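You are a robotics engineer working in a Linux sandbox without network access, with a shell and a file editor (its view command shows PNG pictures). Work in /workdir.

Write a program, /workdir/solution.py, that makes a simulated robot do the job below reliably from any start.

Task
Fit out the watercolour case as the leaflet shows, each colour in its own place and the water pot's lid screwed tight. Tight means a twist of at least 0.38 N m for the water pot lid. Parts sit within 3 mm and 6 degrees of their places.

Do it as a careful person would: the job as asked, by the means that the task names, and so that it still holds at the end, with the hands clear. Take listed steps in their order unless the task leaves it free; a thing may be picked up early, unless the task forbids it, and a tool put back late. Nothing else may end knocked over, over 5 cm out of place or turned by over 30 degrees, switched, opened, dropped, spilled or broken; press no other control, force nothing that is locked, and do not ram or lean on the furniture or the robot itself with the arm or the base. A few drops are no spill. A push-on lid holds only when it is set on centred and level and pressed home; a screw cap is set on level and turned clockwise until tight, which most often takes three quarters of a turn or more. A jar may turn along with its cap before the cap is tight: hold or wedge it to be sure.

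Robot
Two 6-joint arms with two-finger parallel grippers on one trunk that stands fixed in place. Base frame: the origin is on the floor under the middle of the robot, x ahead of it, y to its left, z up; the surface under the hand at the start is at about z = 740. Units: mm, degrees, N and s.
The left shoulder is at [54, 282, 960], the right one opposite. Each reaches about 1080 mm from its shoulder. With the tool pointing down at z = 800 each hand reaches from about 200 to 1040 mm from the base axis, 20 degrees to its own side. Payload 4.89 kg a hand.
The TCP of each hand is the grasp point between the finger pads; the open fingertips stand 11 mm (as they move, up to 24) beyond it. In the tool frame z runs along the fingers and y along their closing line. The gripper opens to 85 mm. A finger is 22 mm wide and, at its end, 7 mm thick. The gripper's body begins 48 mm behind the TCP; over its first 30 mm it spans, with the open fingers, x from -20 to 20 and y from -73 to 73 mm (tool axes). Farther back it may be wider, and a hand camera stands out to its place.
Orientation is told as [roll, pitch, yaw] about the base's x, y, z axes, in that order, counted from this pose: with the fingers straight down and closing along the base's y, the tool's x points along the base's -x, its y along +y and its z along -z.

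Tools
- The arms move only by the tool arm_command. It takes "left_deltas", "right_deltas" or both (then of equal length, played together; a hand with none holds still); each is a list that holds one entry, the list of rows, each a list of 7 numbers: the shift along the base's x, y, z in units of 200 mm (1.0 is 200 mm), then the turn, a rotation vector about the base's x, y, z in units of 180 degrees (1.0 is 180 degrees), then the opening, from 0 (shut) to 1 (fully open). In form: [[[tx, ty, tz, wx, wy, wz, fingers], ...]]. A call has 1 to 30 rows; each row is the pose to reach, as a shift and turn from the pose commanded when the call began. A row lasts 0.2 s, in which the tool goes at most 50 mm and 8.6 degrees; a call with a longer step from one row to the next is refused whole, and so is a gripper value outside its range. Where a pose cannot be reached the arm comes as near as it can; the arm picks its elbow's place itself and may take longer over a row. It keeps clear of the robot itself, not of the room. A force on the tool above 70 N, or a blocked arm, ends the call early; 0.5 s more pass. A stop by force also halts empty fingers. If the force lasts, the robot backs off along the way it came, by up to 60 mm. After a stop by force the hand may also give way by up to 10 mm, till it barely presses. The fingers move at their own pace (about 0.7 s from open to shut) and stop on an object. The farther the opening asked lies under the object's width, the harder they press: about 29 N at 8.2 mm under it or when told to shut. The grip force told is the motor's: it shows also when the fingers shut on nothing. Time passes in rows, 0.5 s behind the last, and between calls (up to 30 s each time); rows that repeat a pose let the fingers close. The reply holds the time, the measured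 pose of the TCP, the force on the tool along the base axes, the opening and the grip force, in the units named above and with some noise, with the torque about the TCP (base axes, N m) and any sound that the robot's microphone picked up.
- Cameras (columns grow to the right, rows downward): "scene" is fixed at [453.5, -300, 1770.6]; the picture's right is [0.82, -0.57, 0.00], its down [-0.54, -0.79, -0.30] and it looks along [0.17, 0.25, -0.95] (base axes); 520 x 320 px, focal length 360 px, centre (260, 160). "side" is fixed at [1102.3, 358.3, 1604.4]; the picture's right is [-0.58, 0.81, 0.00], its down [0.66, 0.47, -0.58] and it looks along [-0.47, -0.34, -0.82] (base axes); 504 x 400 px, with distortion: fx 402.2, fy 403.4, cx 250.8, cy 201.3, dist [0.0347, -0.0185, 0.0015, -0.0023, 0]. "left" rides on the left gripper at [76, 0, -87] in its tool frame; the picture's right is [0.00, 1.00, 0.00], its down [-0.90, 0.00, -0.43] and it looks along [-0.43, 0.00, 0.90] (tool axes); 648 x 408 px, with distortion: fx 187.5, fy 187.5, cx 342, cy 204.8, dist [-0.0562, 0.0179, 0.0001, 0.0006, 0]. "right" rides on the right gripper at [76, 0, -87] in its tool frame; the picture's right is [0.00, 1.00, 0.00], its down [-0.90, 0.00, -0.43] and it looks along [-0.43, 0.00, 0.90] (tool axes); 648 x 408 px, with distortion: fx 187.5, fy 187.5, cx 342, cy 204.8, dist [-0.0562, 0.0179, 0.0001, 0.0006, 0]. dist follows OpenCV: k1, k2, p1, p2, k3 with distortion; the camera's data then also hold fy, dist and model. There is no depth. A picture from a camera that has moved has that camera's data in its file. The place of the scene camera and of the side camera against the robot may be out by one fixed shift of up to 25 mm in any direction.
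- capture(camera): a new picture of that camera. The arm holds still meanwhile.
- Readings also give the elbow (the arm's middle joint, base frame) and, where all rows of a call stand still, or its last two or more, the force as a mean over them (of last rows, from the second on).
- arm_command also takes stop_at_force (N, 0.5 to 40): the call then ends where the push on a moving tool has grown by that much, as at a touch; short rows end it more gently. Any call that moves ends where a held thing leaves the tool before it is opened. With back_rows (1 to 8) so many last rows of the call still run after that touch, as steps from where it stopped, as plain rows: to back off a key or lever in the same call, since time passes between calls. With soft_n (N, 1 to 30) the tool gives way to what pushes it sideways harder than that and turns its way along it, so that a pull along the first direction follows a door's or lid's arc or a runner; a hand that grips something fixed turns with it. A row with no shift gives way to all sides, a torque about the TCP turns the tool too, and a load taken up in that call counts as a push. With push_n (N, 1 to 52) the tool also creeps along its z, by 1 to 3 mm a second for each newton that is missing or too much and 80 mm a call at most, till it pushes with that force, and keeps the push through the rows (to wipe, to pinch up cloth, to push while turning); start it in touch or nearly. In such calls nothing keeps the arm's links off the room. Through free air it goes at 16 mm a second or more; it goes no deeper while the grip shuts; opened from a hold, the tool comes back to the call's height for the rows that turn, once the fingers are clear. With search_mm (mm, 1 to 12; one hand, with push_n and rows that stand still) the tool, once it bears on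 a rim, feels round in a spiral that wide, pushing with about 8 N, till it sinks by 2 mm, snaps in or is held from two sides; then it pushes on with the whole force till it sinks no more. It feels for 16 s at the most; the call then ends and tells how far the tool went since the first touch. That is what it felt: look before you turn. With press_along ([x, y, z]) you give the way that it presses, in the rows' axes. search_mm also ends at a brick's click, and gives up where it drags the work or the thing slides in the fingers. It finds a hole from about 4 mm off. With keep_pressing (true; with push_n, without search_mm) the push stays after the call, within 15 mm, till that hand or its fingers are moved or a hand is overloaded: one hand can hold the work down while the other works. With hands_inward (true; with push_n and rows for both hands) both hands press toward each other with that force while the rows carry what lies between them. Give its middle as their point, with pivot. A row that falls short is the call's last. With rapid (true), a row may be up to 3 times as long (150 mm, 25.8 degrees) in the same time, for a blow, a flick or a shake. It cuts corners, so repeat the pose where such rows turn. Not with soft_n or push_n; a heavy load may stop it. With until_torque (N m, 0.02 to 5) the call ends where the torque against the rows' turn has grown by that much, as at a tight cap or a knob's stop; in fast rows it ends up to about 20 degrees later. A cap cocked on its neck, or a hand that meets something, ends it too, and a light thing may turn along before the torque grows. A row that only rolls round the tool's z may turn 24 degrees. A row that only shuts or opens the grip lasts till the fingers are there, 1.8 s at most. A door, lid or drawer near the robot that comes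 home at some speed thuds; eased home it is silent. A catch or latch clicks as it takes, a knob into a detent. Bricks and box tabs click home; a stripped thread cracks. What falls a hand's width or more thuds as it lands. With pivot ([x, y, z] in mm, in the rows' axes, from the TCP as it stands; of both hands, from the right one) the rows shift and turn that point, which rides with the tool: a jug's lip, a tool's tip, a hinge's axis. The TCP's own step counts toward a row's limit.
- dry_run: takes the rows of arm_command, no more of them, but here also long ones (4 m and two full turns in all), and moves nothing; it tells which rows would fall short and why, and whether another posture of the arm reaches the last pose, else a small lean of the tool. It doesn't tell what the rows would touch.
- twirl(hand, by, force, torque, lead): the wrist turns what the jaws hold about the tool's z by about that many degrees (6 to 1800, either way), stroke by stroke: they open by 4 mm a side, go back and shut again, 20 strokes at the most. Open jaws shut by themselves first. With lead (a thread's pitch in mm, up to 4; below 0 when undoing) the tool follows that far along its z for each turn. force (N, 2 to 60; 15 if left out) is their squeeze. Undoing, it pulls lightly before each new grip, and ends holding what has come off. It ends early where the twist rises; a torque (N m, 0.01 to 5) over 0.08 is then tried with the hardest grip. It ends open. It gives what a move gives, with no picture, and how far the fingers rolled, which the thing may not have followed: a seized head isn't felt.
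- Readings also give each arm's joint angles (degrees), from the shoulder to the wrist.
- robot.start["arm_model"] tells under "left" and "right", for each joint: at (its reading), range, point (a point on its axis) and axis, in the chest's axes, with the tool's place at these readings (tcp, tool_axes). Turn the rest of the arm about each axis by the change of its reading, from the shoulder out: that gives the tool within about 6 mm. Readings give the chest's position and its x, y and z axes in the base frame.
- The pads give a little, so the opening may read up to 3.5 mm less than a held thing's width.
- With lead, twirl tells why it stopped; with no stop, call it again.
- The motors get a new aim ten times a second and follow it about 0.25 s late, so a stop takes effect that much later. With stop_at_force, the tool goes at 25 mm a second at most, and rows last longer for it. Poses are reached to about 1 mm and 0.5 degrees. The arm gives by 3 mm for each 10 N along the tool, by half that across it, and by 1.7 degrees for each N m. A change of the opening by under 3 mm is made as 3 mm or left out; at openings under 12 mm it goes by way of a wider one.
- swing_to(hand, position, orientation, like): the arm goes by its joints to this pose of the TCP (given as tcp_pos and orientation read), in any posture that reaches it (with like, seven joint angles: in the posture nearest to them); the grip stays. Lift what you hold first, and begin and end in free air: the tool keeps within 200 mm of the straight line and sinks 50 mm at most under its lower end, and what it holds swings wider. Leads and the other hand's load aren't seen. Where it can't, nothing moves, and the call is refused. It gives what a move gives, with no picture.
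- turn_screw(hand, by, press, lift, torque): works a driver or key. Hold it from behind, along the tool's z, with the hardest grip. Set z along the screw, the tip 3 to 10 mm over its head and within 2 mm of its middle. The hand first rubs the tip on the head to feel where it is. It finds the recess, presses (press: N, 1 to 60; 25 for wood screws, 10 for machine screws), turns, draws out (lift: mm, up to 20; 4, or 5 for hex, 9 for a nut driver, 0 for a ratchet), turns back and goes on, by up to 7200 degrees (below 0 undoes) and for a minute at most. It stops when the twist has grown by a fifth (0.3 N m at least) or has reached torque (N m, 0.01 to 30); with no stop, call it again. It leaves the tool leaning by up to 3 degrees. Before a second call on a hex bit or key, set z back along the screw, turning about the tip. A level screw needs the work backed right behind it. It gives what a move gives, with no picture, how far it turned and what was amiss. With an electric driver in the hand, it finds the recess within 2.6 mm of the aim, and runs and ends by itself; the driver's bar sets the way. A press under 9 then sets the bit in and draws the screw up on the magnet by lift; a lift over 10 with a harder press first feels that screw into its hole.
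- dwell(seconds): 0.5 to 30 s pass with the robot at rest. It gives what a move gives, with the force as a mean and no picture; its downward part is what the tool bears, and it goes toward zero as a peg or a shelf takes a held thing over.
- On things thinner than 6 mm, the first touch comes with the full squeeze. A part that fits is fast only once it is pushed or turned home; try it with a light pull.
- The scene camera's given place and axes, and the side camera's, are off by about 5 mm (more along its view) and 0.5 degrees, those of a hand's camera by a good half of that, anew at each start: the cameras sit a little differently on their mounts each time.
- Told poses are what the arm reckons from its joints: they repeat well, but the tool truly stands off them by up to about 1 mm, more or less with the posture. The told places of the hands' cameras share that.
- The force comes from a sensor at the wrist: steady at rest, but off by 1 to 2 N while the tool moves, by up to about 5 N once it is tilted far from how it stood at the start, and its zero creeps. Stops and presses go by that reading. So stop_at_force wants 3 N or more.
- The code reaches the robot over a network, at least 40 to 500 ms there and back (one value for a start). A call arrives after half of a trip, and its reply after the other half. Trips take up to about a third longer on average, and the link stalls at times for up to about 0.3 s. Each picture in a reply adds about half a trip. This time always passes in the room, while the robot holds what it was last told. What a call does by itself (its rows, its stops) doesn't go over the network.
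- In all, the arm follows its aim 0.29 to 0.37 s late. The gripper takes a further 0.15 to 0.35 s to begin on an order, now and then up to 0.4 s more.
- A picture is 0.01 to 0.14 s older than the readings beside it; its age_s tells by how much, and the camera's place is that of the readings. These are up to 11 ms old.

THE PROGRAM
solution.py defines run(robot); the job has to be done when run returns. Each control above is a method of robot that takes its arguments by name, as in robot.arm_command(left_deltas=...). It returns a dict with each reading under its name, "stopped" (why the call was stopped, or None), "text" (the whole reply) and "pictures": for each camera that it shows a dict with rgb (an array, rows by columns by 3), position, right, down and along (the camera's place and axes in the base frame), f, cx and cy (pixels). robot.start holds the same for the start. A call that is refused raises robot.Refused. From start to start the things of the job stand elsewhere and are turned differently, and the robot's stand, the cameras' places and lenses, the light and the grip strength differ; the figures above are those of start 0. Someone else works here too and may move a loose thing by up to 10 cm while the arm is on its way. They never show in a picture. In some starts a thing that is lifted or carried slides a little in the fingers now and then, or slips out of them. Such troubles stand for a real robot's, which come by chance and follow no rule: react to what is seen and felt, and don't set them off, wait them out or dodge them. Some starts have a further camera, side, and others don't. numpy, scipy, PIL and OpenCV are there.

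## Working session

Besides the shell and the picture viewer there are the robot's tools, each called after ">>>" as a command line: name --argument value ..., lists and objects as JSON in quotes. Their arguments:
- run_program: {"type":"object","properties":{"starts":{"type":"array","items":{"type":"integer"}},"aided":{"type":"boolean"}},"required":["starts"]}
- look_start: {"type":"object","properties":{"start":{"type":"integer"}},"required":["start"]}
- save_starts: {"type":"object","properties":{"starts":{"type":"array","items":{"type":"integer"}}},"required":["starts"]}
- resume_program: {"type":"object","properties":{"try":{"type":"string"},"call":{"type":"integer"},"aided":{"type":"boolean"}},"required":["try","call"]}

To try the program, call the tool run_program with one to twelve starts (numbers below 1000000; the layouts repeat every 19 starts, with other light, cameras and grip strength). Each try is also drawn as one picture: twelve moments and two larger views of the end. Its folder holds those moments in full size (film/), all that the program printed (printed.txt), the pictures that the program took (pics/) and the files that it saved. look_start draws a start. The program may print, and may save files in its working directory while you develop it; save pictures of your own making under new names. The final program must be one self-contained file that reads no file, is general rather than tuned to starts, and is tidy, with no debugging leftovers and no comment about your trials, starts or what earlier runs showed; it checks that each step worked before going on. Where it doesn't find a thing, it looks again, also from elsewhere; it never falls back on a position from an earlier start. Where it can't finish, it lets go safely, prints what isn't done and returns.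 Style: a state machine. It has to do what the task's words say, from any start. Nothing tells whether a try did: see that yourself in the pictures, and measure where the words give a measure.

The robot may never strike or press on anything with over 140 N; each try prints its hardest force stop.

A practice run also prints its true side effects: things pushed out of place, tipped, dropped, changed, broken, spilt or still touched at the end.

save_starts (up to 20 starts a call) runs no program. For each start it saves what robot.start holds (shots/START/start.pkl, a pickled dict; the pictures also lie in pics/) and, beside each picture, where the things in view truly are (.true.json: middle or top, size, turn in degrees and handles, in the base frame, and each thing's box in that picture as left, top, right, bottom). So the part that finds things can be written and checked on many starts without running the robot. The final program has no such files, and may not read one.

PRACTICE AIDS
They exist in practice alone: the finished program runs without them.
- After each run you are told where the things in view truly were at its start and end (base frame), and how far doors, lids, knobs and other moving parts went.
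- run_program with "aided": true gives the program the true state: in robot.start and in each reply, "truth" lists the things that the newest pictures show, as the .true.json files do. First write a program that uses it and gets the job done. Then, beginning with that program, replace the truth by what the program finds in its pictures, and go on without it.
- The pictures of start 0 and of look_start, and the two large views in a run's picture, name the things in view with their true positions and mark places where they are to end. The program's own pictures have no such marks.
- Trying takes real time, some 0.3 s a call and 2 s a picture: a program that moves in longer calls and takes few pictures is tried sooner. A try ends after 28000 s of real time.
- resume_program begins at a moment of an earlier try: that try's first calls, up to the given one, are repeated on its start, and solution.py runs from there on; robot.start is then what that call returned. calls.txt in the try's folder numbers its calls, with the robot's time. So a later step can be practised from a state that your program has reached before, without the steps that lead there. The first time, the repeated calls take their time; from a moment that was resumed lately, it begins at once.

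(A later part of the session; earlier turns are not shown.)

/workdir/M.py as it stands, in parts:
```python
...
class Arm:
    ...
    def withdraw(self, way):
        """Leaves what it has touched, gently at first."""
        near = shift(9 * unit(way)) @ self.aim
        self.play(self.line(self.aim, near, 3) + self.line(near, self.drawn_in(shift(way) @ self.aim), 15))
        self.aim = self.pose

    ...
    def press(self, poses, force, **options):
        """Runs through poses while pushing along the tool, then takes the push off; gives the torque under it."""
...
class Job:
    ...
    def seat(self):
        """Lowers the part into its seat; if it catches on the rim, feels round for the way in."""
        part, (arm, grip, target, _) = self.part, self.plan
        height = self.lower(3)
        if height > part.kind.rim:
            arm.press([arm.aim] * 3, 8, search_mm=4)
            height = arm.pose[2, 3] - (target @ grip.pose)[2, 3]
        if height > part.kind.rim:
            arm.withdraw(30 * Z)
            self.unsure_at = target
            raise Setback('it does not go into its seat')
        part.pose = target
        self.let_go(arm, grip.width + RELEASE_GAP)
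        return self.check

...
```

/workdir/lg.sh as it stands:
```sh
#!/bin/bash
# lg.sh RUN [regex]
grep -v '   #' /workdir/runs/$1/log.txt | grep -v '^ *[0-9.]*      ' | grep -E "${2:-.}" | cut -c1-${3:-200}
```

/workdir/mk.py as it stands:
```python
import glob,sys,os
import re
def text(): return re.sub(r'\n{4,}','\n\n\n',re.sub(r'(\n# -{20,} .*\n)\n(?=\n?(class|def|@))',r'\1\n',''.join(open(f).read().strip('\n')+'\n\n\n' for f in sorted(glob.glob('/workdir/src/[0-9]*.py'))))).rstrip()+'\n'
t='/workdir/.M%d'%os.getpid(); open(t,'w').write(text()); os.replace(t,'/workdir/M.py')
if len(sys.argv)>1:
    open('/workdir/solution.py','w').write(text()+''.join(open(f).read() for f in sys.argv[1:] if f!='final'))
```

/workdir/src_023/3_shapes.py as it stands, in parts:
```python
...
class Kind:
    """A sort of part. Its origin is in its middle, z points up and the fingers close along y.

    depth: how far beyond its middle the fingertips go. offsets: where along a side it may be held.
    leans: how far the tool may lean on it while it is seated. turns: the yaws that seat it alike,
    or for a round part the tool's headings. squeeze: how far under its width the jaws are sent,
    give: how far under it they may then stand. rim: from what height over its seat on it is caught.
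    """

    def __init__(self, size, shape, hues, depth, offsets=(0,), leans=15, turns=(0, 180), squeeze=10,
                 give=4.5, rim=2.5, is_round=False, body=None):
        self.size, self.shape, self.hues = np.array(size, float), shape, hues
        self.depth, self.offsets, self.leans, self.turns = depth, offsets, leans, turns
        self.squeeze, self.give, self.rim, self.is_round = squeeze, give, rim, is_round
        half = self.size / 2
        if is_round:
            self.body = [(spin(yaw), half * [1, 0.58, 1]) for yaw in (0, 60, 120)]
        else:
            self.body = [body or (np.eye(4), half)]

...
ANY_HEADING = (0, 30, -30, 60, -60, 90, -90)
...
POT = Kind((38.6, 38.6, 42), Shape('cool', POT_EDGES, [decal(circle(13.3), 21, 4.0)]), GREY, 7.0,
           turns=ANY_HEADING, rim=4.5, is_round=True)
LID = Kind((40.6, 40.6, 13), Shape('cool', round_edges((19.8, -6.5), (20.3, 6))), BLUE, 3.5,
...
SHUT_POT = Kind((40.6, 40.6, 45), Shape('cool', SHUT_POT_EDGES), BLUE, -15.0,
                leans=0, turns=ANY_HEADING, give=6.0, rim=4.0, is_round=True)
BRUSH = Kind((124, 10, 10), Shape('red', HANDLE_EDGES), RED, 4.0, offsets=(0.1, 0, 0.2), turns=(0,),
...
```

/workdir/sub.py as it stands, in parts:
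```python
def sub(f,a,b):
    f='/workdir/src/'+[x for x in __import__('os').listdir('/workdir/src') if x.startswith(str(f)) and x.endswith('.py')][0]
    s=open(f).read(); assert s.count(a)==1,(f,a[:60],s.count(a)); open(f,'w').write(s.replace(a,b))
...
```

View /workdir/v/a.png

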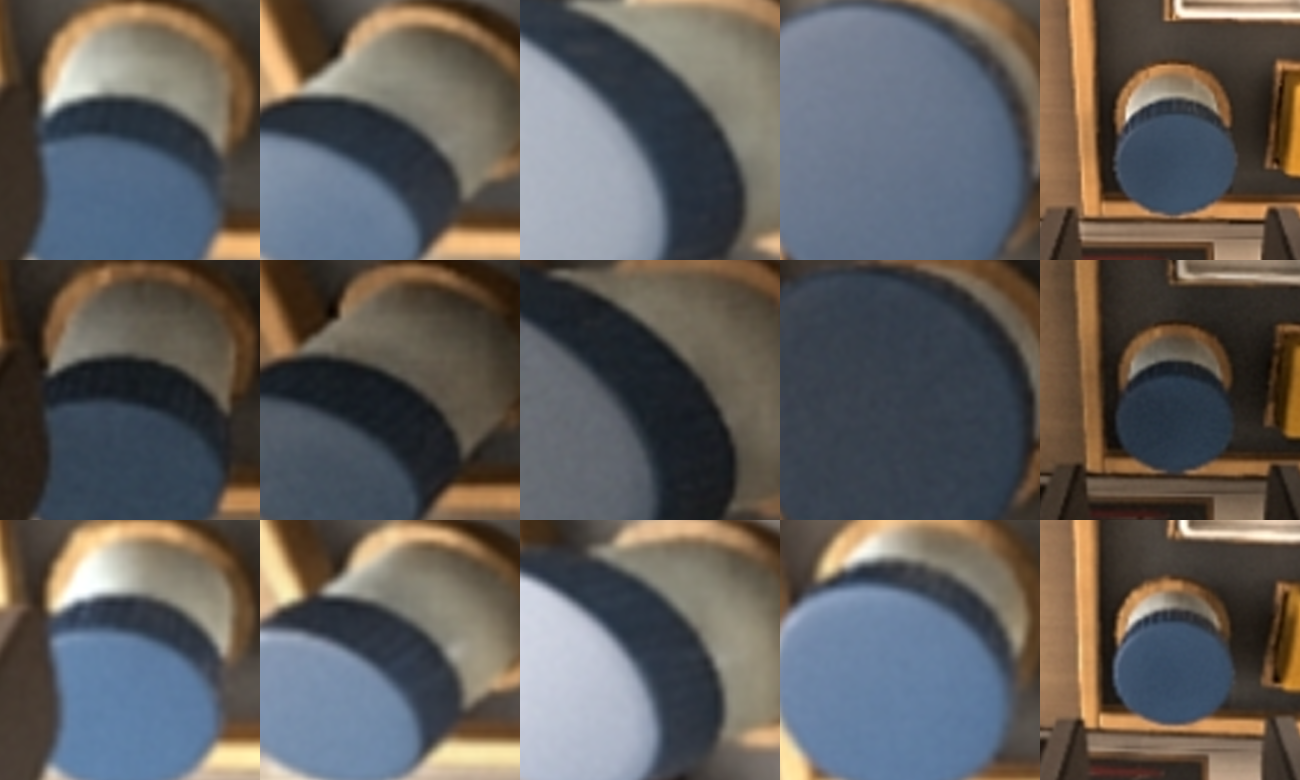

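```bash
cd /workdir && export OMP_NUM_THREADS=1 && python - <<'EOF'
from sub import *
sub(9,'''        if height > part.kind.rim:
            arm.press([arm.aim] * 3, 8, search_mm=4)
''','''        if height > 1.5:
            arm.press([arm.aim] * 3, 8, search_mm=2.5 if part.kind.is_round and height < 5 else 4)
''')
sub(9,"        if height > part.kind.rim:\n            arm.withdraw(30","        if height > 2.5:\n            arm.withdraw(30")
sub(3," rim: from what height over its seat on it is caught.","")
sub(3,"give=4.5, rim=2.5, is_round","give=4.5, is_round")
sub(3,"self.squeeze, self.give, self.rim, self.is_round = squeeze, give, rim, is_round","self.squeeze, self.give, self.is_round = squeeze, give, is_round")
sub(3,"turns=ANY_HEADING, rim=4.5, is_round","turns=ANY_HEADING, is_round")
sub(3,"give=6.0, rim=4.0, is_round","give=6.0, is_round")
EOF
grep -n 'rim' src/3_shapes.py; python mk.py shim.py; for f in runs/02[1-3]*/log.txt; do for k in brush dish 'back rail' 'front rail'; do grep -A4 "seat $k" $f | grep height | awk '{printf "%s ",$3}'; done; echo; done | paste - - - -
```

```text
0.9 3.9 3.4 3.3 	0.7 4.1 3.4 -0.1 	0.5 6.2 0.2 -0.4 -0.1 	0.8 -0.0 0.3 2.7 
1.1 3.3 -0.5 3.5 	0.0 2.3 0.6 -0.1 	0.9 0.1 1.6 2.3 	3.0 0.1 3.9 0.1 0.4 
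0.2 -0.0 3.5 -0.3 	-0.1 0.0 0.1 2.9 	0.3 0.3 -0.1 1.9 	0.1 0.6 -0.4 -0.3 
-0.0 0.6 0.1 0.1 	3.6 0.3 	0.4 -0.3 0.3 -0.2 	0.4 0.1 2.0 0.4 
0.6 0.5 0.7 1.6 	0.9 0.2 1.6 3.4 	0.8 2.2 -0.2 0.4 	0.8 -0.0 -0.2 0.5 
```

>>> run_program --starts '[133,137,128,121,124,123,117,132,122,130,134,135]' --aided true

```text
start 133: the program ran to its end; ended at 968 s after 545 calls; force stops 0; side effects: none; picture: runs/024_start133/film.png
truly, at the start (base frame, mm): watercolour case middle [765.0, -60.0, 760.0], turned -90.0 degrees; pan rail middle [630.0, -345.0, 753.0], turned -90.0 degrees; white paint pan middle [837.0, 186.0, 756.0], turned 53.0 degrees; yellow paint pan middle [666.0, 286.0, 756.0], turned 30.0 degrees; orange paint pan middle [789.0, 123.0, 756.0], turned -166.0 degrees; red paint pan middle [675.0, 196.0, 756.0], turned -107.0 degrees; pink paint pan middle [591.0, 305.0, 756.0], turned -35.0 degrees; purple paint pan middle [649.0, 366.0, 756.0], turned -180.0 degrees; pan rail middle [700.0, -345.0, 753.0], turned -90.0 degrees; blue paint pan middle [714.0, 262.0, 756.0], turned 160.0 degrees; teal paint pan middle [570.0, 194.0, 749.0], turned 118.0 degrees; green paint pan middle [583.0, 258.0, 753.0], turned 105.0 degrees; beige paint pan middle [709.0, 355.0, 756.0], turned -151.0 degrees; brown paint pan middle [806.0, 309.0, 756.0], turned 12.0 degrees; black paint pan middle [820.0, 356.0, 756.0], turned 68.0 degrees; china mixing dish middle [834.0, -445.0, 756.0], turned -73.0 degrees
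truly, at the end (base frame, mm): watercolour case middle [765.0, -60.0, 760.0], turned -90.0 degrees; pan rail middle [749.0, -4.0, 761.0], turned -90.0 degrees; white paint pan middle [811.0, 60.0, 767.0], turned -90.0 degrees; yellow paint pan middle [811.0, 35.0, 767.0], turned -90.0 degrees; orange paint pan middle [810.0, 8.0, 767.0], turned -90.0 degrees; red paint pan middle [811.0, -17.0, 767.0], turned -90.0 degrees; pink paint pan middle [810.0, -43.0, 767.0], turned -90.0 degrees; purple paint pan middle [811.0, -69.0, 767.0], turned 90.0 degrees; pan rail middle [811.0, -4.0, 761.0], turned -90.0 degrees; blue paint pan middle [749.0, 60.0, 767.0], turned 90.0 degrees; teal paint pan middle [749.0, 34.0, 767.0], turned -90.0 degrees; green paint pan middle [749.0, 8.0, 767.0], turned 90.0 degrees; beige paint pan middle [749.0, -17.0, 767.0], turned -90.0 degrees; brown paint pan middle [749.0, -43.0, 767.0], turned -90.0 degrees; black paint pan middle [749.0, -69.0, 767.0], turned 90.0 degrees; china mixing dish middle [748.0, -148.0, 764.0], turned -90.0 degrees
The case is fitted out.
t 967.8 cpu 40

start 137: the program ran to its end; ended at 858 s after 482 calls; force stops 0; side effects: none; picture: runs/024_start137/film.png
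truly, at the start (base frame, mm): watercolour case middle [815.0, -10.0, 760.0], turned -90.0 degrees; pan rail middle [669.0, -364.0, 753.0], turned -111.0 degrees; white paint pan middle [720.0, 412.0, 756.0], turned -85.0 degrees; yellow paint pan middle [873.0, 264.0, 756.0], turned 173.0 degrees; orange paint pan middle [799.0, 218.0, 756.0], turned 79.0 degrees; red paint pan middle [620.0, 106.0, 749.0], turned -19.0 degrees; pink paint pan middle [703.0, 475.0, 747.0], turned -4.0 degrees; purple paint pan middle [727.0, 239.0, 756.0], turned -117.0 degrees; pan rail middle [750.0, -295.0, 753.0], turned -90.0 degrees; blue paint pan middle [668.0, 174.0, 756.0], turned -102.0 degrees; teal paint pan middle [724.0, 333.0, 756.0], turned 140.0 degrees; green paint pan middle [822.0, 445.0, 747.0], turned 78.0 degrees; beige paint pan middle [759.0, 455.0, 747.0], turned 67.0 degrees; brown paint pan middle [649.0, 237.0, 756.0], turned -16.0 degrees; black paint pan middle [685.0, 299.0, 756.0], turned -2.0 degrees; china mixing dish middle [891.0, -422.0, 756.0], turned 9.0 degrees
truly, at the end (base frame, mm): watercolour case middle [816.0, -9.0, 760.0], turned -90.0 degrees; pan rail middle [800.0, 48.0, 761.0], turned -90.0 degrees; white paint pan middle [861.0, 112.0, 767.0], turned -90.0 degrees; yellow paint pan middle [861.0, 85.0, 767.0], turned 90.0 degrees; orange paint pan middle [861.0, 60.0, 767.0], turned 91.0 degrees; red paint pan middle [861.0, 34.0, 767.0], turned -90.0 degrees; pink paint pan middle [861.0, 8.0, 767.0], turned -90.0 degrees; purple paint pan middle [861.0, -18.0, 767.0], turned -90.0 degrees; pan rail middle [861.0, 47.0, 761.0], turned 90.0 degrees; blue paint pan middle [800.0, 112.0, 767.0], turned -90.0 degrees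; teal paint pan middle [800.0, 86.0, 767.0], turned 90.0 degrees; green paint pan middle [800.0, 60.0, 767.0], turned 90.0 degrees; beige paint pan middle [801.0, 34.0, 767.0], turned 90.0 degrees; brown paint pan middle [801.0, 9.0, 767.0], turned -90.0 degrees; black paint pan middle [801.0, -16.0, 767.0], turned -90.0 degrees; china mixing dish middle [798.0, -96.0, 764.0], turned 90.0 degrees
The case is fitted out.
t 857.7 cpu 36

start 128: the program ran to its end; ended at 1119 s after 608 calls; force stops 0; side effects: none; picture: runs/024_start128/film.png
truly, at the start (base frame, mm): watercolour case middle [815.0, -10.0, 760.0], turned -90.0 degrees; pan rail middle [679.0, -354.0, 753.0], turned -94.0 degrees; white paint pan middle [723.0, 201.0, 756.0], turned -77.0 degrees; yellow paint pan middle [687.0, 313.0, 756.0], turned -147.0 degrees; orange paint pan middle [787.0, 384.0, 756.0], turned 100.0 degrees; red paint pan middle [613.0, 339.0, 747.0], turned 11.0 degrees; pink paint pan middle [767.0, 496.0, 747.0], turned 124.0 degrees; purple paint pan middle [865.0, 377.0, 756.0], turned 42.0 degrees; pan rail middle [750.0, -295.0, 753.0], turned -90.0 degrees; blue paint pan middle [810.0, 237.0, 756.0], turned 21.0 degrees; teal paint pan middle [818.0, 440.0, 747.0], turned 147.0 degrees; green paint pan middle [676.0, 142.0, 756.0], turned 139.0 degrees; beige paint pan middle [819.0, 291.0, 756.0], turned 118.0 degrees; brown paint pan middle [724.0, 410.0, 756.0], turned -147.0 degrees; black paint pan middle [626.0, 240.0, 751.0], turned 102.0 degrees; china mixing dish middle [894.0, -399.0, 756.0], turned -1.0 degrees
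truly, at the end (base frame, mm): watercolour case middle [815.0, -10.0, 760.0], turned -90.0 degrees; pan rail middle [799.0, 46.0, 761.0], turned -90.0 degrees; white paint pan middle [860.0, 110.0, 767.0], turned -89.0 degrees; yellow paint pan middle [860.0, 84.0, 767.0], turned -90.0 degrees; orange paint pan middle [860.0, 59.0, 767.0], turned 90.0 degrees; red paint pan middle [613.0, 339.0, 747.0], turned 11.0 degrees; pink paint pan middle [767.0, 496.0, 747.0], turned 124.0 degrees; purple paint pan middle [865.0, 377.0, 756.0], turned 42.0 degrees; pan rail middle [860.0, 46.0, 761.0], turned 90.0 degrees; blue paint pan middle [810.0, 237.0, 756.0], turned 21.0 degrees; teal paint pan middle [818.0, 440.0, 747.0], turned 147.0 degrees; green paint pan middle [676.0, 142.0, 756.0], turned 139.0 degrees; beige paint pan middle [819.0, 291.0, 756.0], turned 118.0 degrees; brown paint pan middle [724.0, 410.0, 756.0], turned -147.0 degrees; black paint pan middle [626.0, 240.0, 751.0], turned 102.0 degrees; china mixing dish middle [831.0, -329.0, 756.0], turned -90.0 degrees
Setback with the red pan: it is not where it was seen
Setback with the red pan: no way to take it
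Setback with the red pan: it is not where it was seen
Setback with the red pan: it is not where it was seen
Setback with the red pan: no way to take it
Setback with the red pan: no way to take it
Setback with the red pan: no way to take it
Setback with the red pan: no way to take it
Setback with the red pan: no way to take it
Setback with the red pan: no way to take it
Setback with the red pan: it is not where it was seen
Setback with the red pan: the grip missed
Setback with the red pan: no way to take it
Setback with the red pan: no way to take it
Setback with the red pan: no way to take it
Setback with the red pan: it is not where it was seen
Setback with the red pan: no way to take it
Setback with the red pan: no way to take it
Setback with the red pan: no way to take it
Setback with the red pan: no way to take it
Setback with the red pan: no way to take it
Setback with the red pan: it is not where it was seen
Not done: red pan, pink pan, purple pan, blue pan, teal pan, green pan, beige pan, brown pan, black pan, sponge, dish, water pot, lid, brush.
t 1118.7 cpu 186

start 121: the program ran to its end; ended at 1089 s after 627 calls; force stops 0; side effects: none; picture: runs/024_start121/film.png
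truly, at the start (base frame, mm): watercolour case middle [665.0, -10.0, 760.0], turned -90.0 degrees; pan rail middle [530.0, -295.0, 753.0], turned -90.0 degrees; white paint pan middle [769.0, 186.0, 756.0], turned -101.0 degrees; yellow paint pan middle [561.0, 343.0, 756.0], turned 6.0 degrees; orange paint pan middle [663.0, 409.0, 756.0], turned 30.0 degrees; red paint pan middle [561.0, 229.0, 756.0], turned 69.0 degrees; pink paint pan middle [500.0, 329.0, 756.0], turned -80.0 degrees; purple paint pan middle [616.0, 425.0, 754.0], turned -129.0 degrees; pan rail middle [600.0, -295.0, 753.0], turned -90.0 degrees; blue paint pan middle [630.0, 274.0, 756.0], turned -84.0 degrees; teal paint pan middle [485.0, 285.0, 754.0], turned -120.0 degrees; green paint pan middle [553.0, 439.0, 747.0], turned -176.0 degrees; beige paint pan middle [728.0, 411.0, 756.0], turned -81.0 degrees; brown paint pan middle [672.0, 462.0, 747.0], turned 157.0 degrees; black paint pan middle [722.0, 318.0, 756.0], turned -87.0 degrees; china mixing dish middle [673.0, -409.0, 756.0], turned -30.0 degrees
truly, at the end (base frame, mm): watercolour case middle [665.0, -10.0, 760.0], turned -90.0 degrees; pan rail middle [650.0, 45.0, 761.0], turned -90.0 degrees; white paint pan middle [710.0, 110.0, 767.0], turned 90.0 degrees; yellow paint pan middle [711.0, 84.0, 767.0], turned -90.0 degrees; orange paint pan middle [710.0, 58.0, 767.0], turned 91.0 degrees; red paint pan middle [711.0, 33.0, 767.0], turned 90.0 degrees; pink paint pan middle [710.0, 6.0, 767.0], turned -90.0 degrees; purple paint pan middle [710.0, -20.0, 767.0], turned -90.0 degrees; pan rail middle [710.0, 45.0, 761.0], turned -90.0 degrees; blue paint pan middle [649.0, 110.0, 767.0], turned -90.0 degrees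; teal paint pan middle [650.0, 84.0, 767.0], turned -90.0 degrees; green paint pan middle [649.0, 58.0, 767.0], turned -90.0 degrees; beige paint pan middle [650.0, 33.0, 767.0], turned -90.0 degrees; brown paint pan middle [649.0, 6.0, 767.0], turned 89.0 degrees; black paint pan middle [649.0, -20.0, 767.0], turned -90.0 degrees; china mixing dish middle [649.0, -99.0, 764.0], turned 90.0 degrees
Setback with the back rail: it is not where it was seen
Setback with the lid: the pot does not hang on it
The case is fitted out.
t 1088.9 cpu 41

start 124: the program ran to its end; ended at 939 s after 510 calls; force stops 0; side effects: none; picture: runs/024_start124/film.png
truly, at the start (base frame, mm): watercolour case middle [665.0, 40.0, 760.0], turned -90.0 degrees; pan rail middle [499.0, -294.0, 753.0], turned -101.0 degrees; white paint pan middle [563.0, 464.0, 756.0], turned 34.0 degrees; yellow paint pan middle [651.0, 393.0, 756.0], turned 106.0 degrees; orange paint pan middle [591.0, 516.0, 747.0], turned -18.0 degrees; red paint pan middle [642.0, 344.0, 756.0], turned 117.0 degrees; pink paint pan middle [493.0, 386.0, 756.0], turned 163.0 degrees; purple paint pan middle [745.0, 545.0, 747.0], turned -87.0 degrees; pan rail middle [606.0, -349.0, 753.0], turned 75.0 degrees; blue paint pan middle [514.0, 437.0, 756.0], turned -167.0 degrees; teal paint pan middle [690.0, 515.0, 747.0], turned -84.0 degrees; green paint pan middle [579.0, 340.0, 756.0], turned -12.0 degrees; beige paint pan middle [601.0, 273.0, 756.0], turned -161.0 degrees; brown paint pan middle [724.0, 462.0, 756.0], turned 33.0 degrees; black paint pan middle [513.0, 197.0, 756.0], turned -79.0 degrees; china mixing dish middle [728.0, -377.0, 756.0], turned -120.0 degrees
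truly, at the end (base frame, mm): watercolour case middle [665.0, 40.0, 760.0], turned -90.0 degrees; pan rail middle [710.0, 96.0, 761.0], turned -90.0 degrees; white paint pan middle [710.0, 160.0, 767.0], turned -90.0 degrees; yellow paint pan middle [709.0, 135.0, 767.0], turned 90.0 degrees; orange paint pan middle [710.0, 109.0, 767.0], turned -90.0 degrees; red paint pan middle [710.0, 83.0, 767.0], turned 90.0 degrees; pink paint pan middle [709.0, 57.0, 767.0], turned 90.0 degrees; purple paint pan middle [710.0, 31.0, 767.0], turned 90.0 degrees; pan rail middle [649.0, 96.0, 761.0], turned 90.0 degrees; blue paint pan middle [650.0, 160.0, 767.0], turned 90.0 degrees; teal paint pan middle [649.0, 135.0, 767.0], turned -90.0 degrees; green paint pan middle [650.0, 109.0, 767.0], turned -90.0 degrees; beige paint pan middle [650.0, 82.0, 767.0], turned -90.0 degrees; brown paint pan middle [649.0, 57.0, 767.0], turned 90.0 degrees; black paint pan middle [649.0, 31.0, 767.0], turned -90.0 degrees; china mixing dish middle [648.0, -49.0, 764.0], turned -90.0 degrees
Setback with the water pot: stopped in row 6 (right hand): the held thing left the tool; the commanded pose is now the measured one
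The case is fitted out.
t 939.2 cpu 36

start 123: the simulator could not run this start; take another

start 117: the program ran to its end; ended at 1799 s after 838 calls; force stops 0; side effects: none; picture: runs/024_start117/film.png
truly, at the start (base frame, mm): watercolour case middle [715.0, 40.0, 760.0], turned -90.0 degrees; pan rail middle [769.0, -318.0, 753.0], turned -5.0 degrees; white paint pan middle [563.0, 455.0, 756.0], turned -105.0 degrees; yellow paint pan middle [674.0, 359.0, 756.0], turned -149.0 degrees; orange paint pan middle [714.0, 226.0, 756.0], turned 18.0 degrees; red paint pan middle [547.0, 187.0, 756.0], turned 54.0 degrees; pink paint pan middle [693.0, 543.0, 747.0], turned 124.0 degrees; purple paint pan middle [792.0, 297.0, 756.0], turned 131.0 degrees; pan rail middle [650.0, -245.0, 753.0], turned -90.0 degrees; blue paint pan middle [792.0, 249.0, 756.0], turned 84.0 degrees; teal paint pan middle [590.0, 385.0, 756.0], turned -94.0 degrees; green paint pan middle [792.0, 372.0, 756.0], turned 171.0 degrees; beige paint pan middle [522.0, 343.0, 751.0], turned -33.0 degrees; brown paint pan middle [745.0, 479.0, 752.0], turned 121.0 degrees; black paint pan middle [734.0, 294.0, 756.0], turned -141.0 degrees; china mixing dish middle [734.0, -394.0, 756.0], turned 128.0 degrees
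truly, at the end (base frame, mm): watercolour case middle [717.0, 40.0, 760.0], turned -90.0 degrees; pan rail middle [762.0, 96.0, 761.0], turned 89.0 degrees; white paint pan middle [654.0, 271.0, 756.0], turned -180.0 degrees; yellow paint pan middle [674.0, 359.0, 756.0], turned -149.0 degrees; orange paint pan middle [714.0, 226.0, 756.0], turned 18.0 degrees; red paint pan middle [547.0, 187.0, 756.0], turned 54.0 degrees; pink paint pan middle [693.0, 543.0, 747.0], turned 124.0 degrees; purple paint pan middle [792.0, 297.0, 756.0], turned 130.0 degrees; pan rail middle [701.0, 96.0, 761.0], turned -90.0 degrees; blue paint pan middle [792.0, 249.0, 756.0], turned 83.0 degrees; teal paint pan middle [590.0, 385.0, 756.0], turned -94.0 degrees; green paint pan middle [792.0, 372.0, 756.0], turned 171.0 degrees; beige paint pan middle [582.0, 292.0, 756.0], turned -1.0 degrees; brown paint pan middle [740.0, 491.0, 749.0], turned -65.0 degrees; black paint pan middle [734.0, 294.0, 756.0], turned -141.0 degrees; china mixing dish middle [734.0, -398.0, 755.0], turned 127.0 degrees
Setback with the back rail: stopped in row 10 (right hand): the held thing left the tool; the commanded pose is now the measured one
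Setback with the front rail: stopped in row 6 (right hand): the held thing left the tool; the commanded pose is now the measured one
Setback with the white pan: it does not go into its seat
Setback with the white pan: it does not go into its seat
Setback with the white pan: it does not go into its seat
Setback with the white pan: the grip missed
Setback with the white pan: it does not go into its seat
Setback with the white pan: it does not go into its seat
Setback with the white pan: it does not go into its seat
Setback with the white pan: it does not go into its seat
Setback with the white pan: it does not go into its seat
Setback with the white pan: it does not go into its seat
Setback with the white pan: it does not go into its seat
Setback with the white pan: it does not go into its seat
Setback with the white pan: it does not go into its seat
Setback with the white pan: it does not go into its seat
Setback with the white pan: it does not go into its seat
Setback with the white pan: it does not go into its seat
Setback with the white pan: it does not go into its seat
Setback with the white pan: it does not go into its seat
Setback with the back rail: the grip missed
Setback with the white pan: it does not go into its seat
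Setback with the white pan: it does not go into its seat
Setback with the white pan: it does not go into its seat
Setback with the white pan: it does not go into its seat
Not done: white pan, yellow pan, orange pan, red pan, pink pan, purple pan, blue pan, teal pan, green pan, beige pan, brown pan, black pan, sponge, dish, water pot, lid, brush.
t 1799.0 cpu 166

start 132: the program ran to its end; ended at 914 s after 511 calls; force stops 0; side effects: none; picture: runs/024_start132/film.png
truly, at the start (base frame, mm): watercolour case middle [715.0, 40.0, 760.0], turned -90.0 degrees; pan rail middle [580.0, -245.0, 753.0], turned -90.0 degrees; white paint pan middle [736.0, 337.0, 756.0], turned -87.0 degrees; yellow paint pan middle [614.0, 281.0, 756.0], turned -125.0 degrees; orange paint pan middle [733.0, 387.0, 756.0], turned -27.0 degrees; red paint pan middle [777.0, 255.0, 756.0], turned -66.0 degrees; pink paint pan middle [670.0, 524.0, 747.0], turned 51.0 degrees; purple paint pan middle [795.0, 383.0, 756.0], turned -76.0 degrees; pan rail middle [650.0, -245.0, 753.0], turned -90.0 degrees; blue paint pan middle [615.0, 490.0, 747.0], turned 83.0 degrees; teal paint pan middle [770.0, 537.0, 747.0], turned -160.0 degrees; green paint pan middle [527.0, 483.0, 747.0], turned -36.0 degrees; beige paint pan middle [547.0, 375.0, 756.0], turned -46.0 degrees; brown paint pan middle [548.0, 222.0, 756.0], turned -10.0 degrees; black paint pan middle [682.0, 460.0, 756.0], turned 128.0 degrees; china mixing dish middle [756.0, -281.0, 756.0], turned -166.0 degrees
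truly, at the end (base frame, mm): watercolour case middle [715.0, 40.0, 760.0], turned -90.0 degrees; pan rail middle [760.0, 96.0, 761.0], turned -90.0 degrees; white paint pan middle [759.0, 160.0, 767.0], turned -90.0 degrees; yellow paint pan middle [759.0, 135.0, 767.0], turned -90.0 degrees; orange paint pan middle [759.0, 108.0, 767.0], turned -90.0 degrees; red paint pan middle [760.0, 82.0, 767.0], turned 90.0 degrees; pink paint pan middle [760.0, 57.0, 767.0], turned 89.0 degrees; purple paint pan middle [760.0, 31.0, 767.0], turned -90.0 degrees; pan rail middle [699.0, 96.0, 761.0], turned -90.0 degrees; blue paint pan middle [698.0, 160.0, 767.0], turned 90.0 degrees; teal paint pan middle [699.0, 134.0, 767.0], turned 90.0 degrees; green paint pan middle [698.0, 108.0, 767.0], turned -90.0 degrees; beige paint pan middle [699.0, 83.0, 767.0], turned -90.0 degrees; brown paint pan middle [699.0, 57.0, 767.0], turned -90.0 degrees; black paint pan middle [699.0, 31.0, 767.0], turned 90.0 degrees; china mixing dish middle [698.0, -48.0, 764.0], turned -90.0 degrees
The case is fitted out.
t 914.3 cpu 42

start 122: the program ran to its end; ended at 956 s after 500 calls; force stops 0; side effects: none; picture: runs/024_start122/film.png
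truly, at the start (base frame, mm): watercolour case middle [815.0, 40.0, 760.0], turned -90.0 degrees; pan rail middle [689.0, -296.0, 753.0], turned -96.0 degrees; white paint pan middle [645.0, 433.0, 756.0], turned 141.0 degrees; yellow paint pan middle [679.0, 158.0, 756.0], turned -103.0 degrees; orange paint pan middle [897.0, 227.0, 756.0], turned 104.0 degrees; red paint pan middle [728.0, 279.0, 756.0], turned -137.0 degrees; pink paint pan middle [753.0, 348.0, 756.0], turned -176.0 degrees; purple paint pan middle [866.0, 372.0, 756.0], turned -109.0 degrees; pan rail middle [750.0, -245.0, 753.0], turned -90.0 degrees; blue paint pan middle [799.0, 329.0, 756.0], turned 176.0 degrees; teal paint pan middle [837.0, 476.0, 754.0], turned -45.0 degrees; green paint pan middle [647.0, 271.0, 756.0], turned 167.0 degrees; beige paint pan middle [643.0, 488.0, 747.0], turned 81.0 degrees; brown paint pan middle [628.0, 319.0, 747.0], turned 0.0 degrees; black paint pan middle [890.0, 433.0, 756.0], turned -13.0 degrees; china mixing dish middle [831.0, -351.0, 756.0], turned 100.0 degrees
truly, at the end (base frame, mm): watercolour case middle [815.0, 40.0, 760.0], turned -90.0 degrees; pan rail middle [860.0, 96.0, 761.0], turned -90.0 degrees; white paint pan middle [860.0, 160.0, 767.0], turned 91.0 degrees; yellow paint pan middle [861.0, 134.0, 767.0], turned -90.0 degrees; orange paint pan middle [861.0, 109.0, 767.0], turned 90.0 degrees; red paint pan middle [860.0, 82.0, 767.0], turned -90.0 degrees; pink paint pan middle [861.0, 56.0, 767.0], turned 90.0 degrees; purple paint pan middle [861.0, 31.0, 767.0], turned -90.0 degrees; pan rail middle [799.0, 95.0, 761.0], turned -90.0 degrees; blue paint pan middle [799.0, 160.0, 767.0], turned 90.0 degrees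; teal paint pan middle [799.0, 134.0, 767.0], turned -90.0 degrees; green paint pan middle [799.0, 108.0, 767.0], turned 90.0 degrees; beige paint pan middle [798.0, 82.0, 767.0], turned 90.0 degrees; brown paint pan middle [799.0, 56.0, 767.0], turned -90.0 degrees; black paint pan middle [798.0, 31.0, 767.0], turned -90.0 degrees; china mixing dish middle [798.0, -48.0, 764.0], turned 90.0 degrees
Setback with the sponge: it does not lie in its seat
The case is fitted out.
t 955.5 cpu 36

start 130: the program ran to its end; ended at 1267 s after 558 calls; force stops 0; side effects: none; picture: runs/024_start130/film.png
truly, at the start (base frame, mm): watercolour case middle [815.0, -110.0, 760.0], turned -90.0 degrees; pan rail middle [680.0, -395.0, 753.0], turned -90.0 degrees; white paint pan middle [914.0, 80.0, 756.0], turned 12.0 degrees; yellow paint pan middle [696.0, 254.0, 756.0], turned 61.0 degrees; orange paint pan middle [845.0, 317.0, 756.0], turned -129.0 degrees; red paint pan middle [678.0, 158.0, 756.0], turned -32.0 degrees; pink paint pan middle [802.0, 220.0, 756.0], turned 108.0 degrees; purple paint pan middle [644.0, 310.0, 756.0], turned 12.0 degrees; pan rail middle [750.0, -395.0, 753.0], turned -90.0 degrees; blue paint pan middle [628.0, 69.0, 752.0], turned -95.0 degrees; teal paint pan middle [645.0, 208.0, 756.0], turned 134.0 degrees; green paint pan middle [740.0, 135.0, 756.0], turned 127.0 degrees; beige paint pan middle [692.0, 62.0, 756.0], turned -40.0 degrees; brown paint pan middle [807.0, 76.0, 756.0], turned -31.0 degrees; black paint pan middle [814.0, 398.0, 747.0], turned -24.0 degrees; china mixing dish middle [882.0, -470.0, 756.0], turned 65.0 degrees
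truly, at the end (base frame, mm): watercolour case middle [815.0, -110.0, 760.0], turned -90.0 degrees; pan rail middle [799.0, -55.0, 761.0], turned -90.0 degrees; white paint pan middle [860.0, 10.0, 767.0], turned -90.0 degrees; yellow paint pan middle [860.0, -16.0, 767.0], turned 89.0 degrees; orange paint pan middle [860.0, -42.0, 767.0], turned -90.0 degrees; red paint pan middle [860.0, -68.0, 767.0], turned -90.0 degrees; pink paint pan middle [860.0, -93.0, 767.0], turned 90.0 degrees; purple paint pan middle [860.0, -120.0, 767.0], turned -90.0 degrees; pan rail middle [860.0, -55.0, 761.0], turned -90.0 degrees; blue paint pan middle [800.0, 10.0, 767.0], turned -90.0 degrees; teal paint pan middle [800.0, -16.0, 767.0], turned 90.0 degrees; green paint pan middle [799.0, -42.0, 767.0], turned 90.0 degrees; beige paint pan middle [800.0, -68.0, 767.0], turned -90.0 degrees; brown paint pan middle [799.0, -94.0, 767.0], turned -90.0 degrees; black paint pan middle [799.0, -120.0, 767.0], turned -90.0 degrees; china mixing dish middle [798.0, -198.0, 764.0], turned 90.0 degrees
Setback with the front rail: stopped in row 6 (right hand): the held thing left the tool; the commanded pose is now the measured one
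Setback with the brown pan: the grip missed
Setback with the sponge: stopped in row 3 (right hand): the held thing left the tool; the commanded pose is now the measured one
The case is fitted out.
t 1267.0 cpu 49

start 134: the program ran to its end; ended at 635 s after 406 calls; force stops 0; side effects: none; picture: runs/024_start134/film.png
truly, at the start (base frame, mm): watercolour case middle [715.0, -160.0, 760.0], turned -90.0 degrees; pan rail middle [580.0, -445.0, 753.0], turned -90.0 degrees; white paint pan middle [771.0, 43.0, 756.0], turned 163.0 degrees; yellow paint pan middle [716.0, 123.0, 756.0], turned -72.0 degrees; orange paint pan middle [521.0, 174.0, 749.0], turned 11.0 degrees; red paint pan middle [545.0, 30.0, 756.0], turned -44.0 degrees; pink paint pan middle [564.0, -46.0, 756.0], turned 3.0 degrees; purple paint pan middle [690.0, 214.0, 756.0], turned 161.0 degrees; pan rail middle [650.0, -445.0, 753.0], turned -90.0 degrees; blue paint pan middle [576.0, 315.0, 747.0], turned -69.0 degrees; teal paint pan middle [635.0, 305.0, 747.0], turned -94.0 degrees; green paint pan middle [756.0, 319.0, 747.0], turned 78.0 degrees; beige paint pan middle [606.0, 86.0, 756.0], turned 142.0 degrees; brown paint pan middle [607.0, 164.0, 756.0], turned -20.0 degrees; black paint pan middle [673.0, 67.0, 756.0], turned 116.0 degrees; china mixing dish middle [674.0, -588.0, 756.0], turned -16.0 degrees
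truly, at the end (base frame, mm): watercolour case middle [715.0, -160.0, 760.0], turned -90.0 degrees; pan rail middle [700.0, -104.0, 761.0], turned -90.0 degrees; white paint pan middle [760.0, -39.0, 767.0], turned 90.0 degrees; yellow paint pan middle [761.0, -66.0, 767.0], turned -90.0 degrees; orange paint pan middle [521.0, 174.0, 749.0], turned 11.0 degrees; red paint pan middle [545.0, 30.0, 756.0], turned -44.0 degrees; pink paint pan middle [564.0, -46.0, 756.0], turned 3.0 degrees; purple paint pan middle [690.0, 214.0, 756.0], turned 161.0 degrees; pan rail middle [760.0, -104.0, 761.0], turned -90.0 degrees; blue paint pan middle [576.0, 315.0, 747.0], turned -69.0 degrees; teal paint pan middle [753.0, 200.0, 756.0], turned 91.0 degrees; green paint pan middle [755.0, 115.0, 756.0], turned 90.0 degrees; beige paint pan middle [606.0, 86.0, 756.0], turned 142.0 degrees; brown paint pan middle [607.0, 164.0, 756.0], turned -20.0 degrees; black paint pan middle [673.0, 67.0, 756.0], turned 116.0 degrees; china mixing dish middle [674.0, -588.0, 756.0], turned -16.0 degrees
Setback with the white pan: it is not where it was seen
Setback with the white pan: it is not where it was seen
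Setback with the orange pan: no way to take it
Setback with the green pan: no way to take it
Setback with the orange pan: no way to take it
Setback with the green pan: no way to take it
Setback with the orange pan: no way to take it
Not done: orange pan, red pan, pink pan, purple pan, blue pan, teal pan, green pan, beige pan, brown pan, black pan, sponge, dish, water pot, lid, brush.
t 634.7 cpu 98

start 135: the program ran to its end; ended at 922 s after 496 calls; force stops 0; side effects: none; picture: runs/024_start135/film.png
truly, at the start (base frame, mm): watercolour case middle [715.0, -10.0, 760.0], turned -90.0 degrees; pan rail middle [587.0, -360.0, 753.0], turned -83.0 degrees; white paint pan middle [543.0, 397.0, 756.0], turned -116.0 degrees; yellow paint pan middle [718.0, 177.0, 756.0], turned 119.0 degrees; orange paint pan middle [690.0, 415.0, 756.0], turned 35.0 degrees; red paint pan middle [522.0, 268.0, 751.0], turned -147.0 degrees; pink paint pan middle [608.0, 322.0, 756.0], turned -84.0 degrees; purple paint pan middle [762.0, 291.0, 756.0], turned -97.0 degrees; pan rail middle [650.0, -295.0, 753.0], turned -90.0 degrees; blue paint pan middle [579.0, 126.0, 756.0], turned 159.0 degrees; teal paint pan middle [640.0, 205.0, 756.0], turned 130.0 degrees; green paint pan middle [639.0, 429.0, 752.0], turned -177.0 degrees; beige paint pan middle [795.0, 398.0, 756.0], turned -90.0 degrees; brown paint pan middle [726.0, 243.0, 756.0], turned 101.0 degrees; black paint pan middle [794.0, 185.0, 756.0], turned 69.0 degrees; china mixing dish middle [785.0, -433.0, 756.0], turned 174.0 degrees
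truly, at the end (base frame, mm): watercolour case middle [715.0, -10.0, 760.0], turned -90.0 degrees; pan rail middle [699.0, 46.0, 761.0], turned -90.0 degrees; white paint pan middle [760.0, 110.0, 767.0], turned -90.0 degrees; yellow paint pan middle [761.0, 85.0, 767.0], turned 90.0 degrees; orange paint pan middle [760.0, 59.0, 767.0], turned -90.0 degrees; red paint pan middle [760.0, 33.0, 767.0], turned 91.0 degrees; pink paint pan middle [760.0, 7.0, 767.0], turned -89.0 degrees; purple paint pan middle [760.0, -19.0, 767.0], turned -90.0 degrees; pan rail middle [760.0, 46.0, 761.0], turned -90.0 degrees; blue paint pan middle [699.0, 110.0, 767.0], turned 91.0 degrees; teal paint pan middle [698.0, 84.0, 767.0], turned 90.0 degrees; green paint pan middle [698.0, 59.0, 767.0], turned 90.0 degrees; beige paint pan middle [699.0, 33.0, 767.0], turned -90.0 degrees; brown paint pan middle [699.0, 7.0, 767.0], turned 90.0 degrees; black paint pan middle [699.0, -19.0, 767.0], turned 90.0 degrees; china mixing dish middle [698.0, -98.0, 764.0], turned -90.0 degrees
The case is fitted out.
t 921.7 cpu 37
```

```bash
cd /workdir; ls -ld --time-style=full-iso runs/023* runs/024* | cut -c30-; ./lg.sh 024_start128 'seen|SETB|NOTS' 210 | sed -n '4,22p'; grep -E 'red pan \(' runs/024_start128/log.txt | head -12
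```

```text
 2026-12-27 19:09:57.442307944 +0000 runs/023_start126
 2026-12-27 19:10:01.326307770 +0000 runs/023_start127
 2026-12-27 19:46:09.318210408 +0000 runs/024_start117
 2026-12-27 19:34:19.586242281 +0000 runs/024_start121
 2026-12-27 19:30:45.462251897 +0000 runs/024_start122
 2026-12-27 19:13:50.230297490 +0000 runs/024_start123
 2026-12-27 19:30:46.682251842 +0000 runs/024_start124
 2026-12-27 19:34:45.750241106 +0000 runs/024_start128
 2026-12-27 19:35:22.470239457 +0000 runs/024_start130
 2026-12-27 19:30:04.414253741 +0000 runs/024_start132
 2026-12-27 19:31:45.914249182 +0000 runs/024_start133
 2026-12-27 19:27:37.390260343 +0000 runs/024_start134
 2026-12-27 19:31:13.978250617 +0000 runs/024_start135
 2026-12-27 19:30:05.902253674 +0000 runs/024_start137
 281.1   SETBACK it is not where it was seen
 304.2   seen (819.2 291.0 756.1|t0.0 y118.1) 0.73 TRUE beige paint pan e[ 0.2 -0.   0.1] t0 y118.0 plan left lay (819.2 291.0 779.8|t0.0 h28.1) > (779.0 309.0 779.8|t0.0 h0.2) w19/33
 313.9   seen (722.6 201.1 756.1|t0.0 y102.8) 0.62 TRUE white paint pan e[-0.4  0.1  0.1] t0 y-77.0 plan left seat (722.6 201.1 779.2|t0.0 h102.8) > (859.9 110.7 790.2|t0.0 h90.1) w30/44
 340.1   seen (686.7 313.4 756.1|t0.0 y32.6) 0.73 TRUE yellow paint pan e[-0.3  0.4  0.1] t0 y-147.0 plan left seat (686.7 313.4 779.2|t0.0 h32.6) > (859.6 83.7 790.2|t0.0 h90.1) w30/44
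 367.6   seen (786.7 384.1 756.1|t0.0 y100.4) 0.66 TRUE orange paint pan e[-0.3  0.1  0.1] t0 y100.0 plan left seat (786.7 384.1 779.2|t0.0 h100.4) > (859.7 58.0 790.2|t0.0 h89.9) w30/44
 486.6   SETBACK no way to take it
 520.2   SETBACK it is not where it was seen
 544.9   SETBACK it is not where it was seen
 663.8   NOTSEATED white pan 3
 681.2   seen (859.9 110.9 767.2|t0.0 y90.0) 0.65 TRUE white paint pan e[-0.1  0.9  0.2] t0 y-89.0 plan left seat (859.9 110.9 790.2|t0.0 h-90.0) > (859.9 110.9 790.2|t0.0 h-90.0) w30/44
 681.2   SETBACK no way to take it
 709.2   seen (893.7 -398.9 756.6|t0.0 y-0.6) 0.58 TRUE china mixing dish e[-0.3  0.1  0.6] t0 y-1.0 plan right lay (893.7 -398.9 775.6|t0.0 h89.4) > (830.7 -328.9 775.7|t0.0 h0.2) w52/66
 731.7   SETBACK no way to take it
 753.5   SETBACK no way to take it
 764.4   SETBACK no way to take it
 778.1   SETBACK no way to take it
 792.0   SETBACK no way to take it
 815.4   SETBACK it is not where it was seen
 835.2   seen (857.9 28.1 768.3|t55.2 y88.5) 0.46 TRUE pan rail e[ -2.1 -17.9   7.3] t0 y90.0 plan right lay (857.7 26.0 791.2|t5.2 h88.4) > (736.7 208.0 775.3|t40.0 h-59.8) w30/44
 205.5      red pan (953.1 -355.5 747.1|t0.0 y11.6) 0.39 ? 
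 257.6      red pan (953.1 -355.5 747.1|t0.0 y11.6) 0.39 ? 
 291.6      red pan (904.2 -429.0 748.0|t21.9 y90.4) 0.38  
 434.0      red pan (905.9 -429.1 744.4|t17.9 y88.5) 0.39  
 486.6      red pan (982.7 157.1 755.9|t95.7 y130.1) 0.45 ? 
 509.2      red pan (802.3 12.9 769.5|t19.6 y93.1) 0.69 ? 
 530.5      red pan (853.3 356.7 763.7|t31.9 y5.9) 0.49 ? 
 609.9      red pan (799.7 9.4 759.7|t5.8 y90.3) 0.36  
 663.8      red pan (890.5 -428.9 743.8|t19.6 y90.5) 0.38  
 698.9      red pan (893.5 -428.9 745.7|t14.3 y90.8) 0.38  
 744.5      red pan (919.3 -200.4 764.1|t61.6 y-84.9) 0.37 ? 
 764.4      red pan (925.7 -197.2 746.7|t84.0 y-175.5) 0.64 ? 
```

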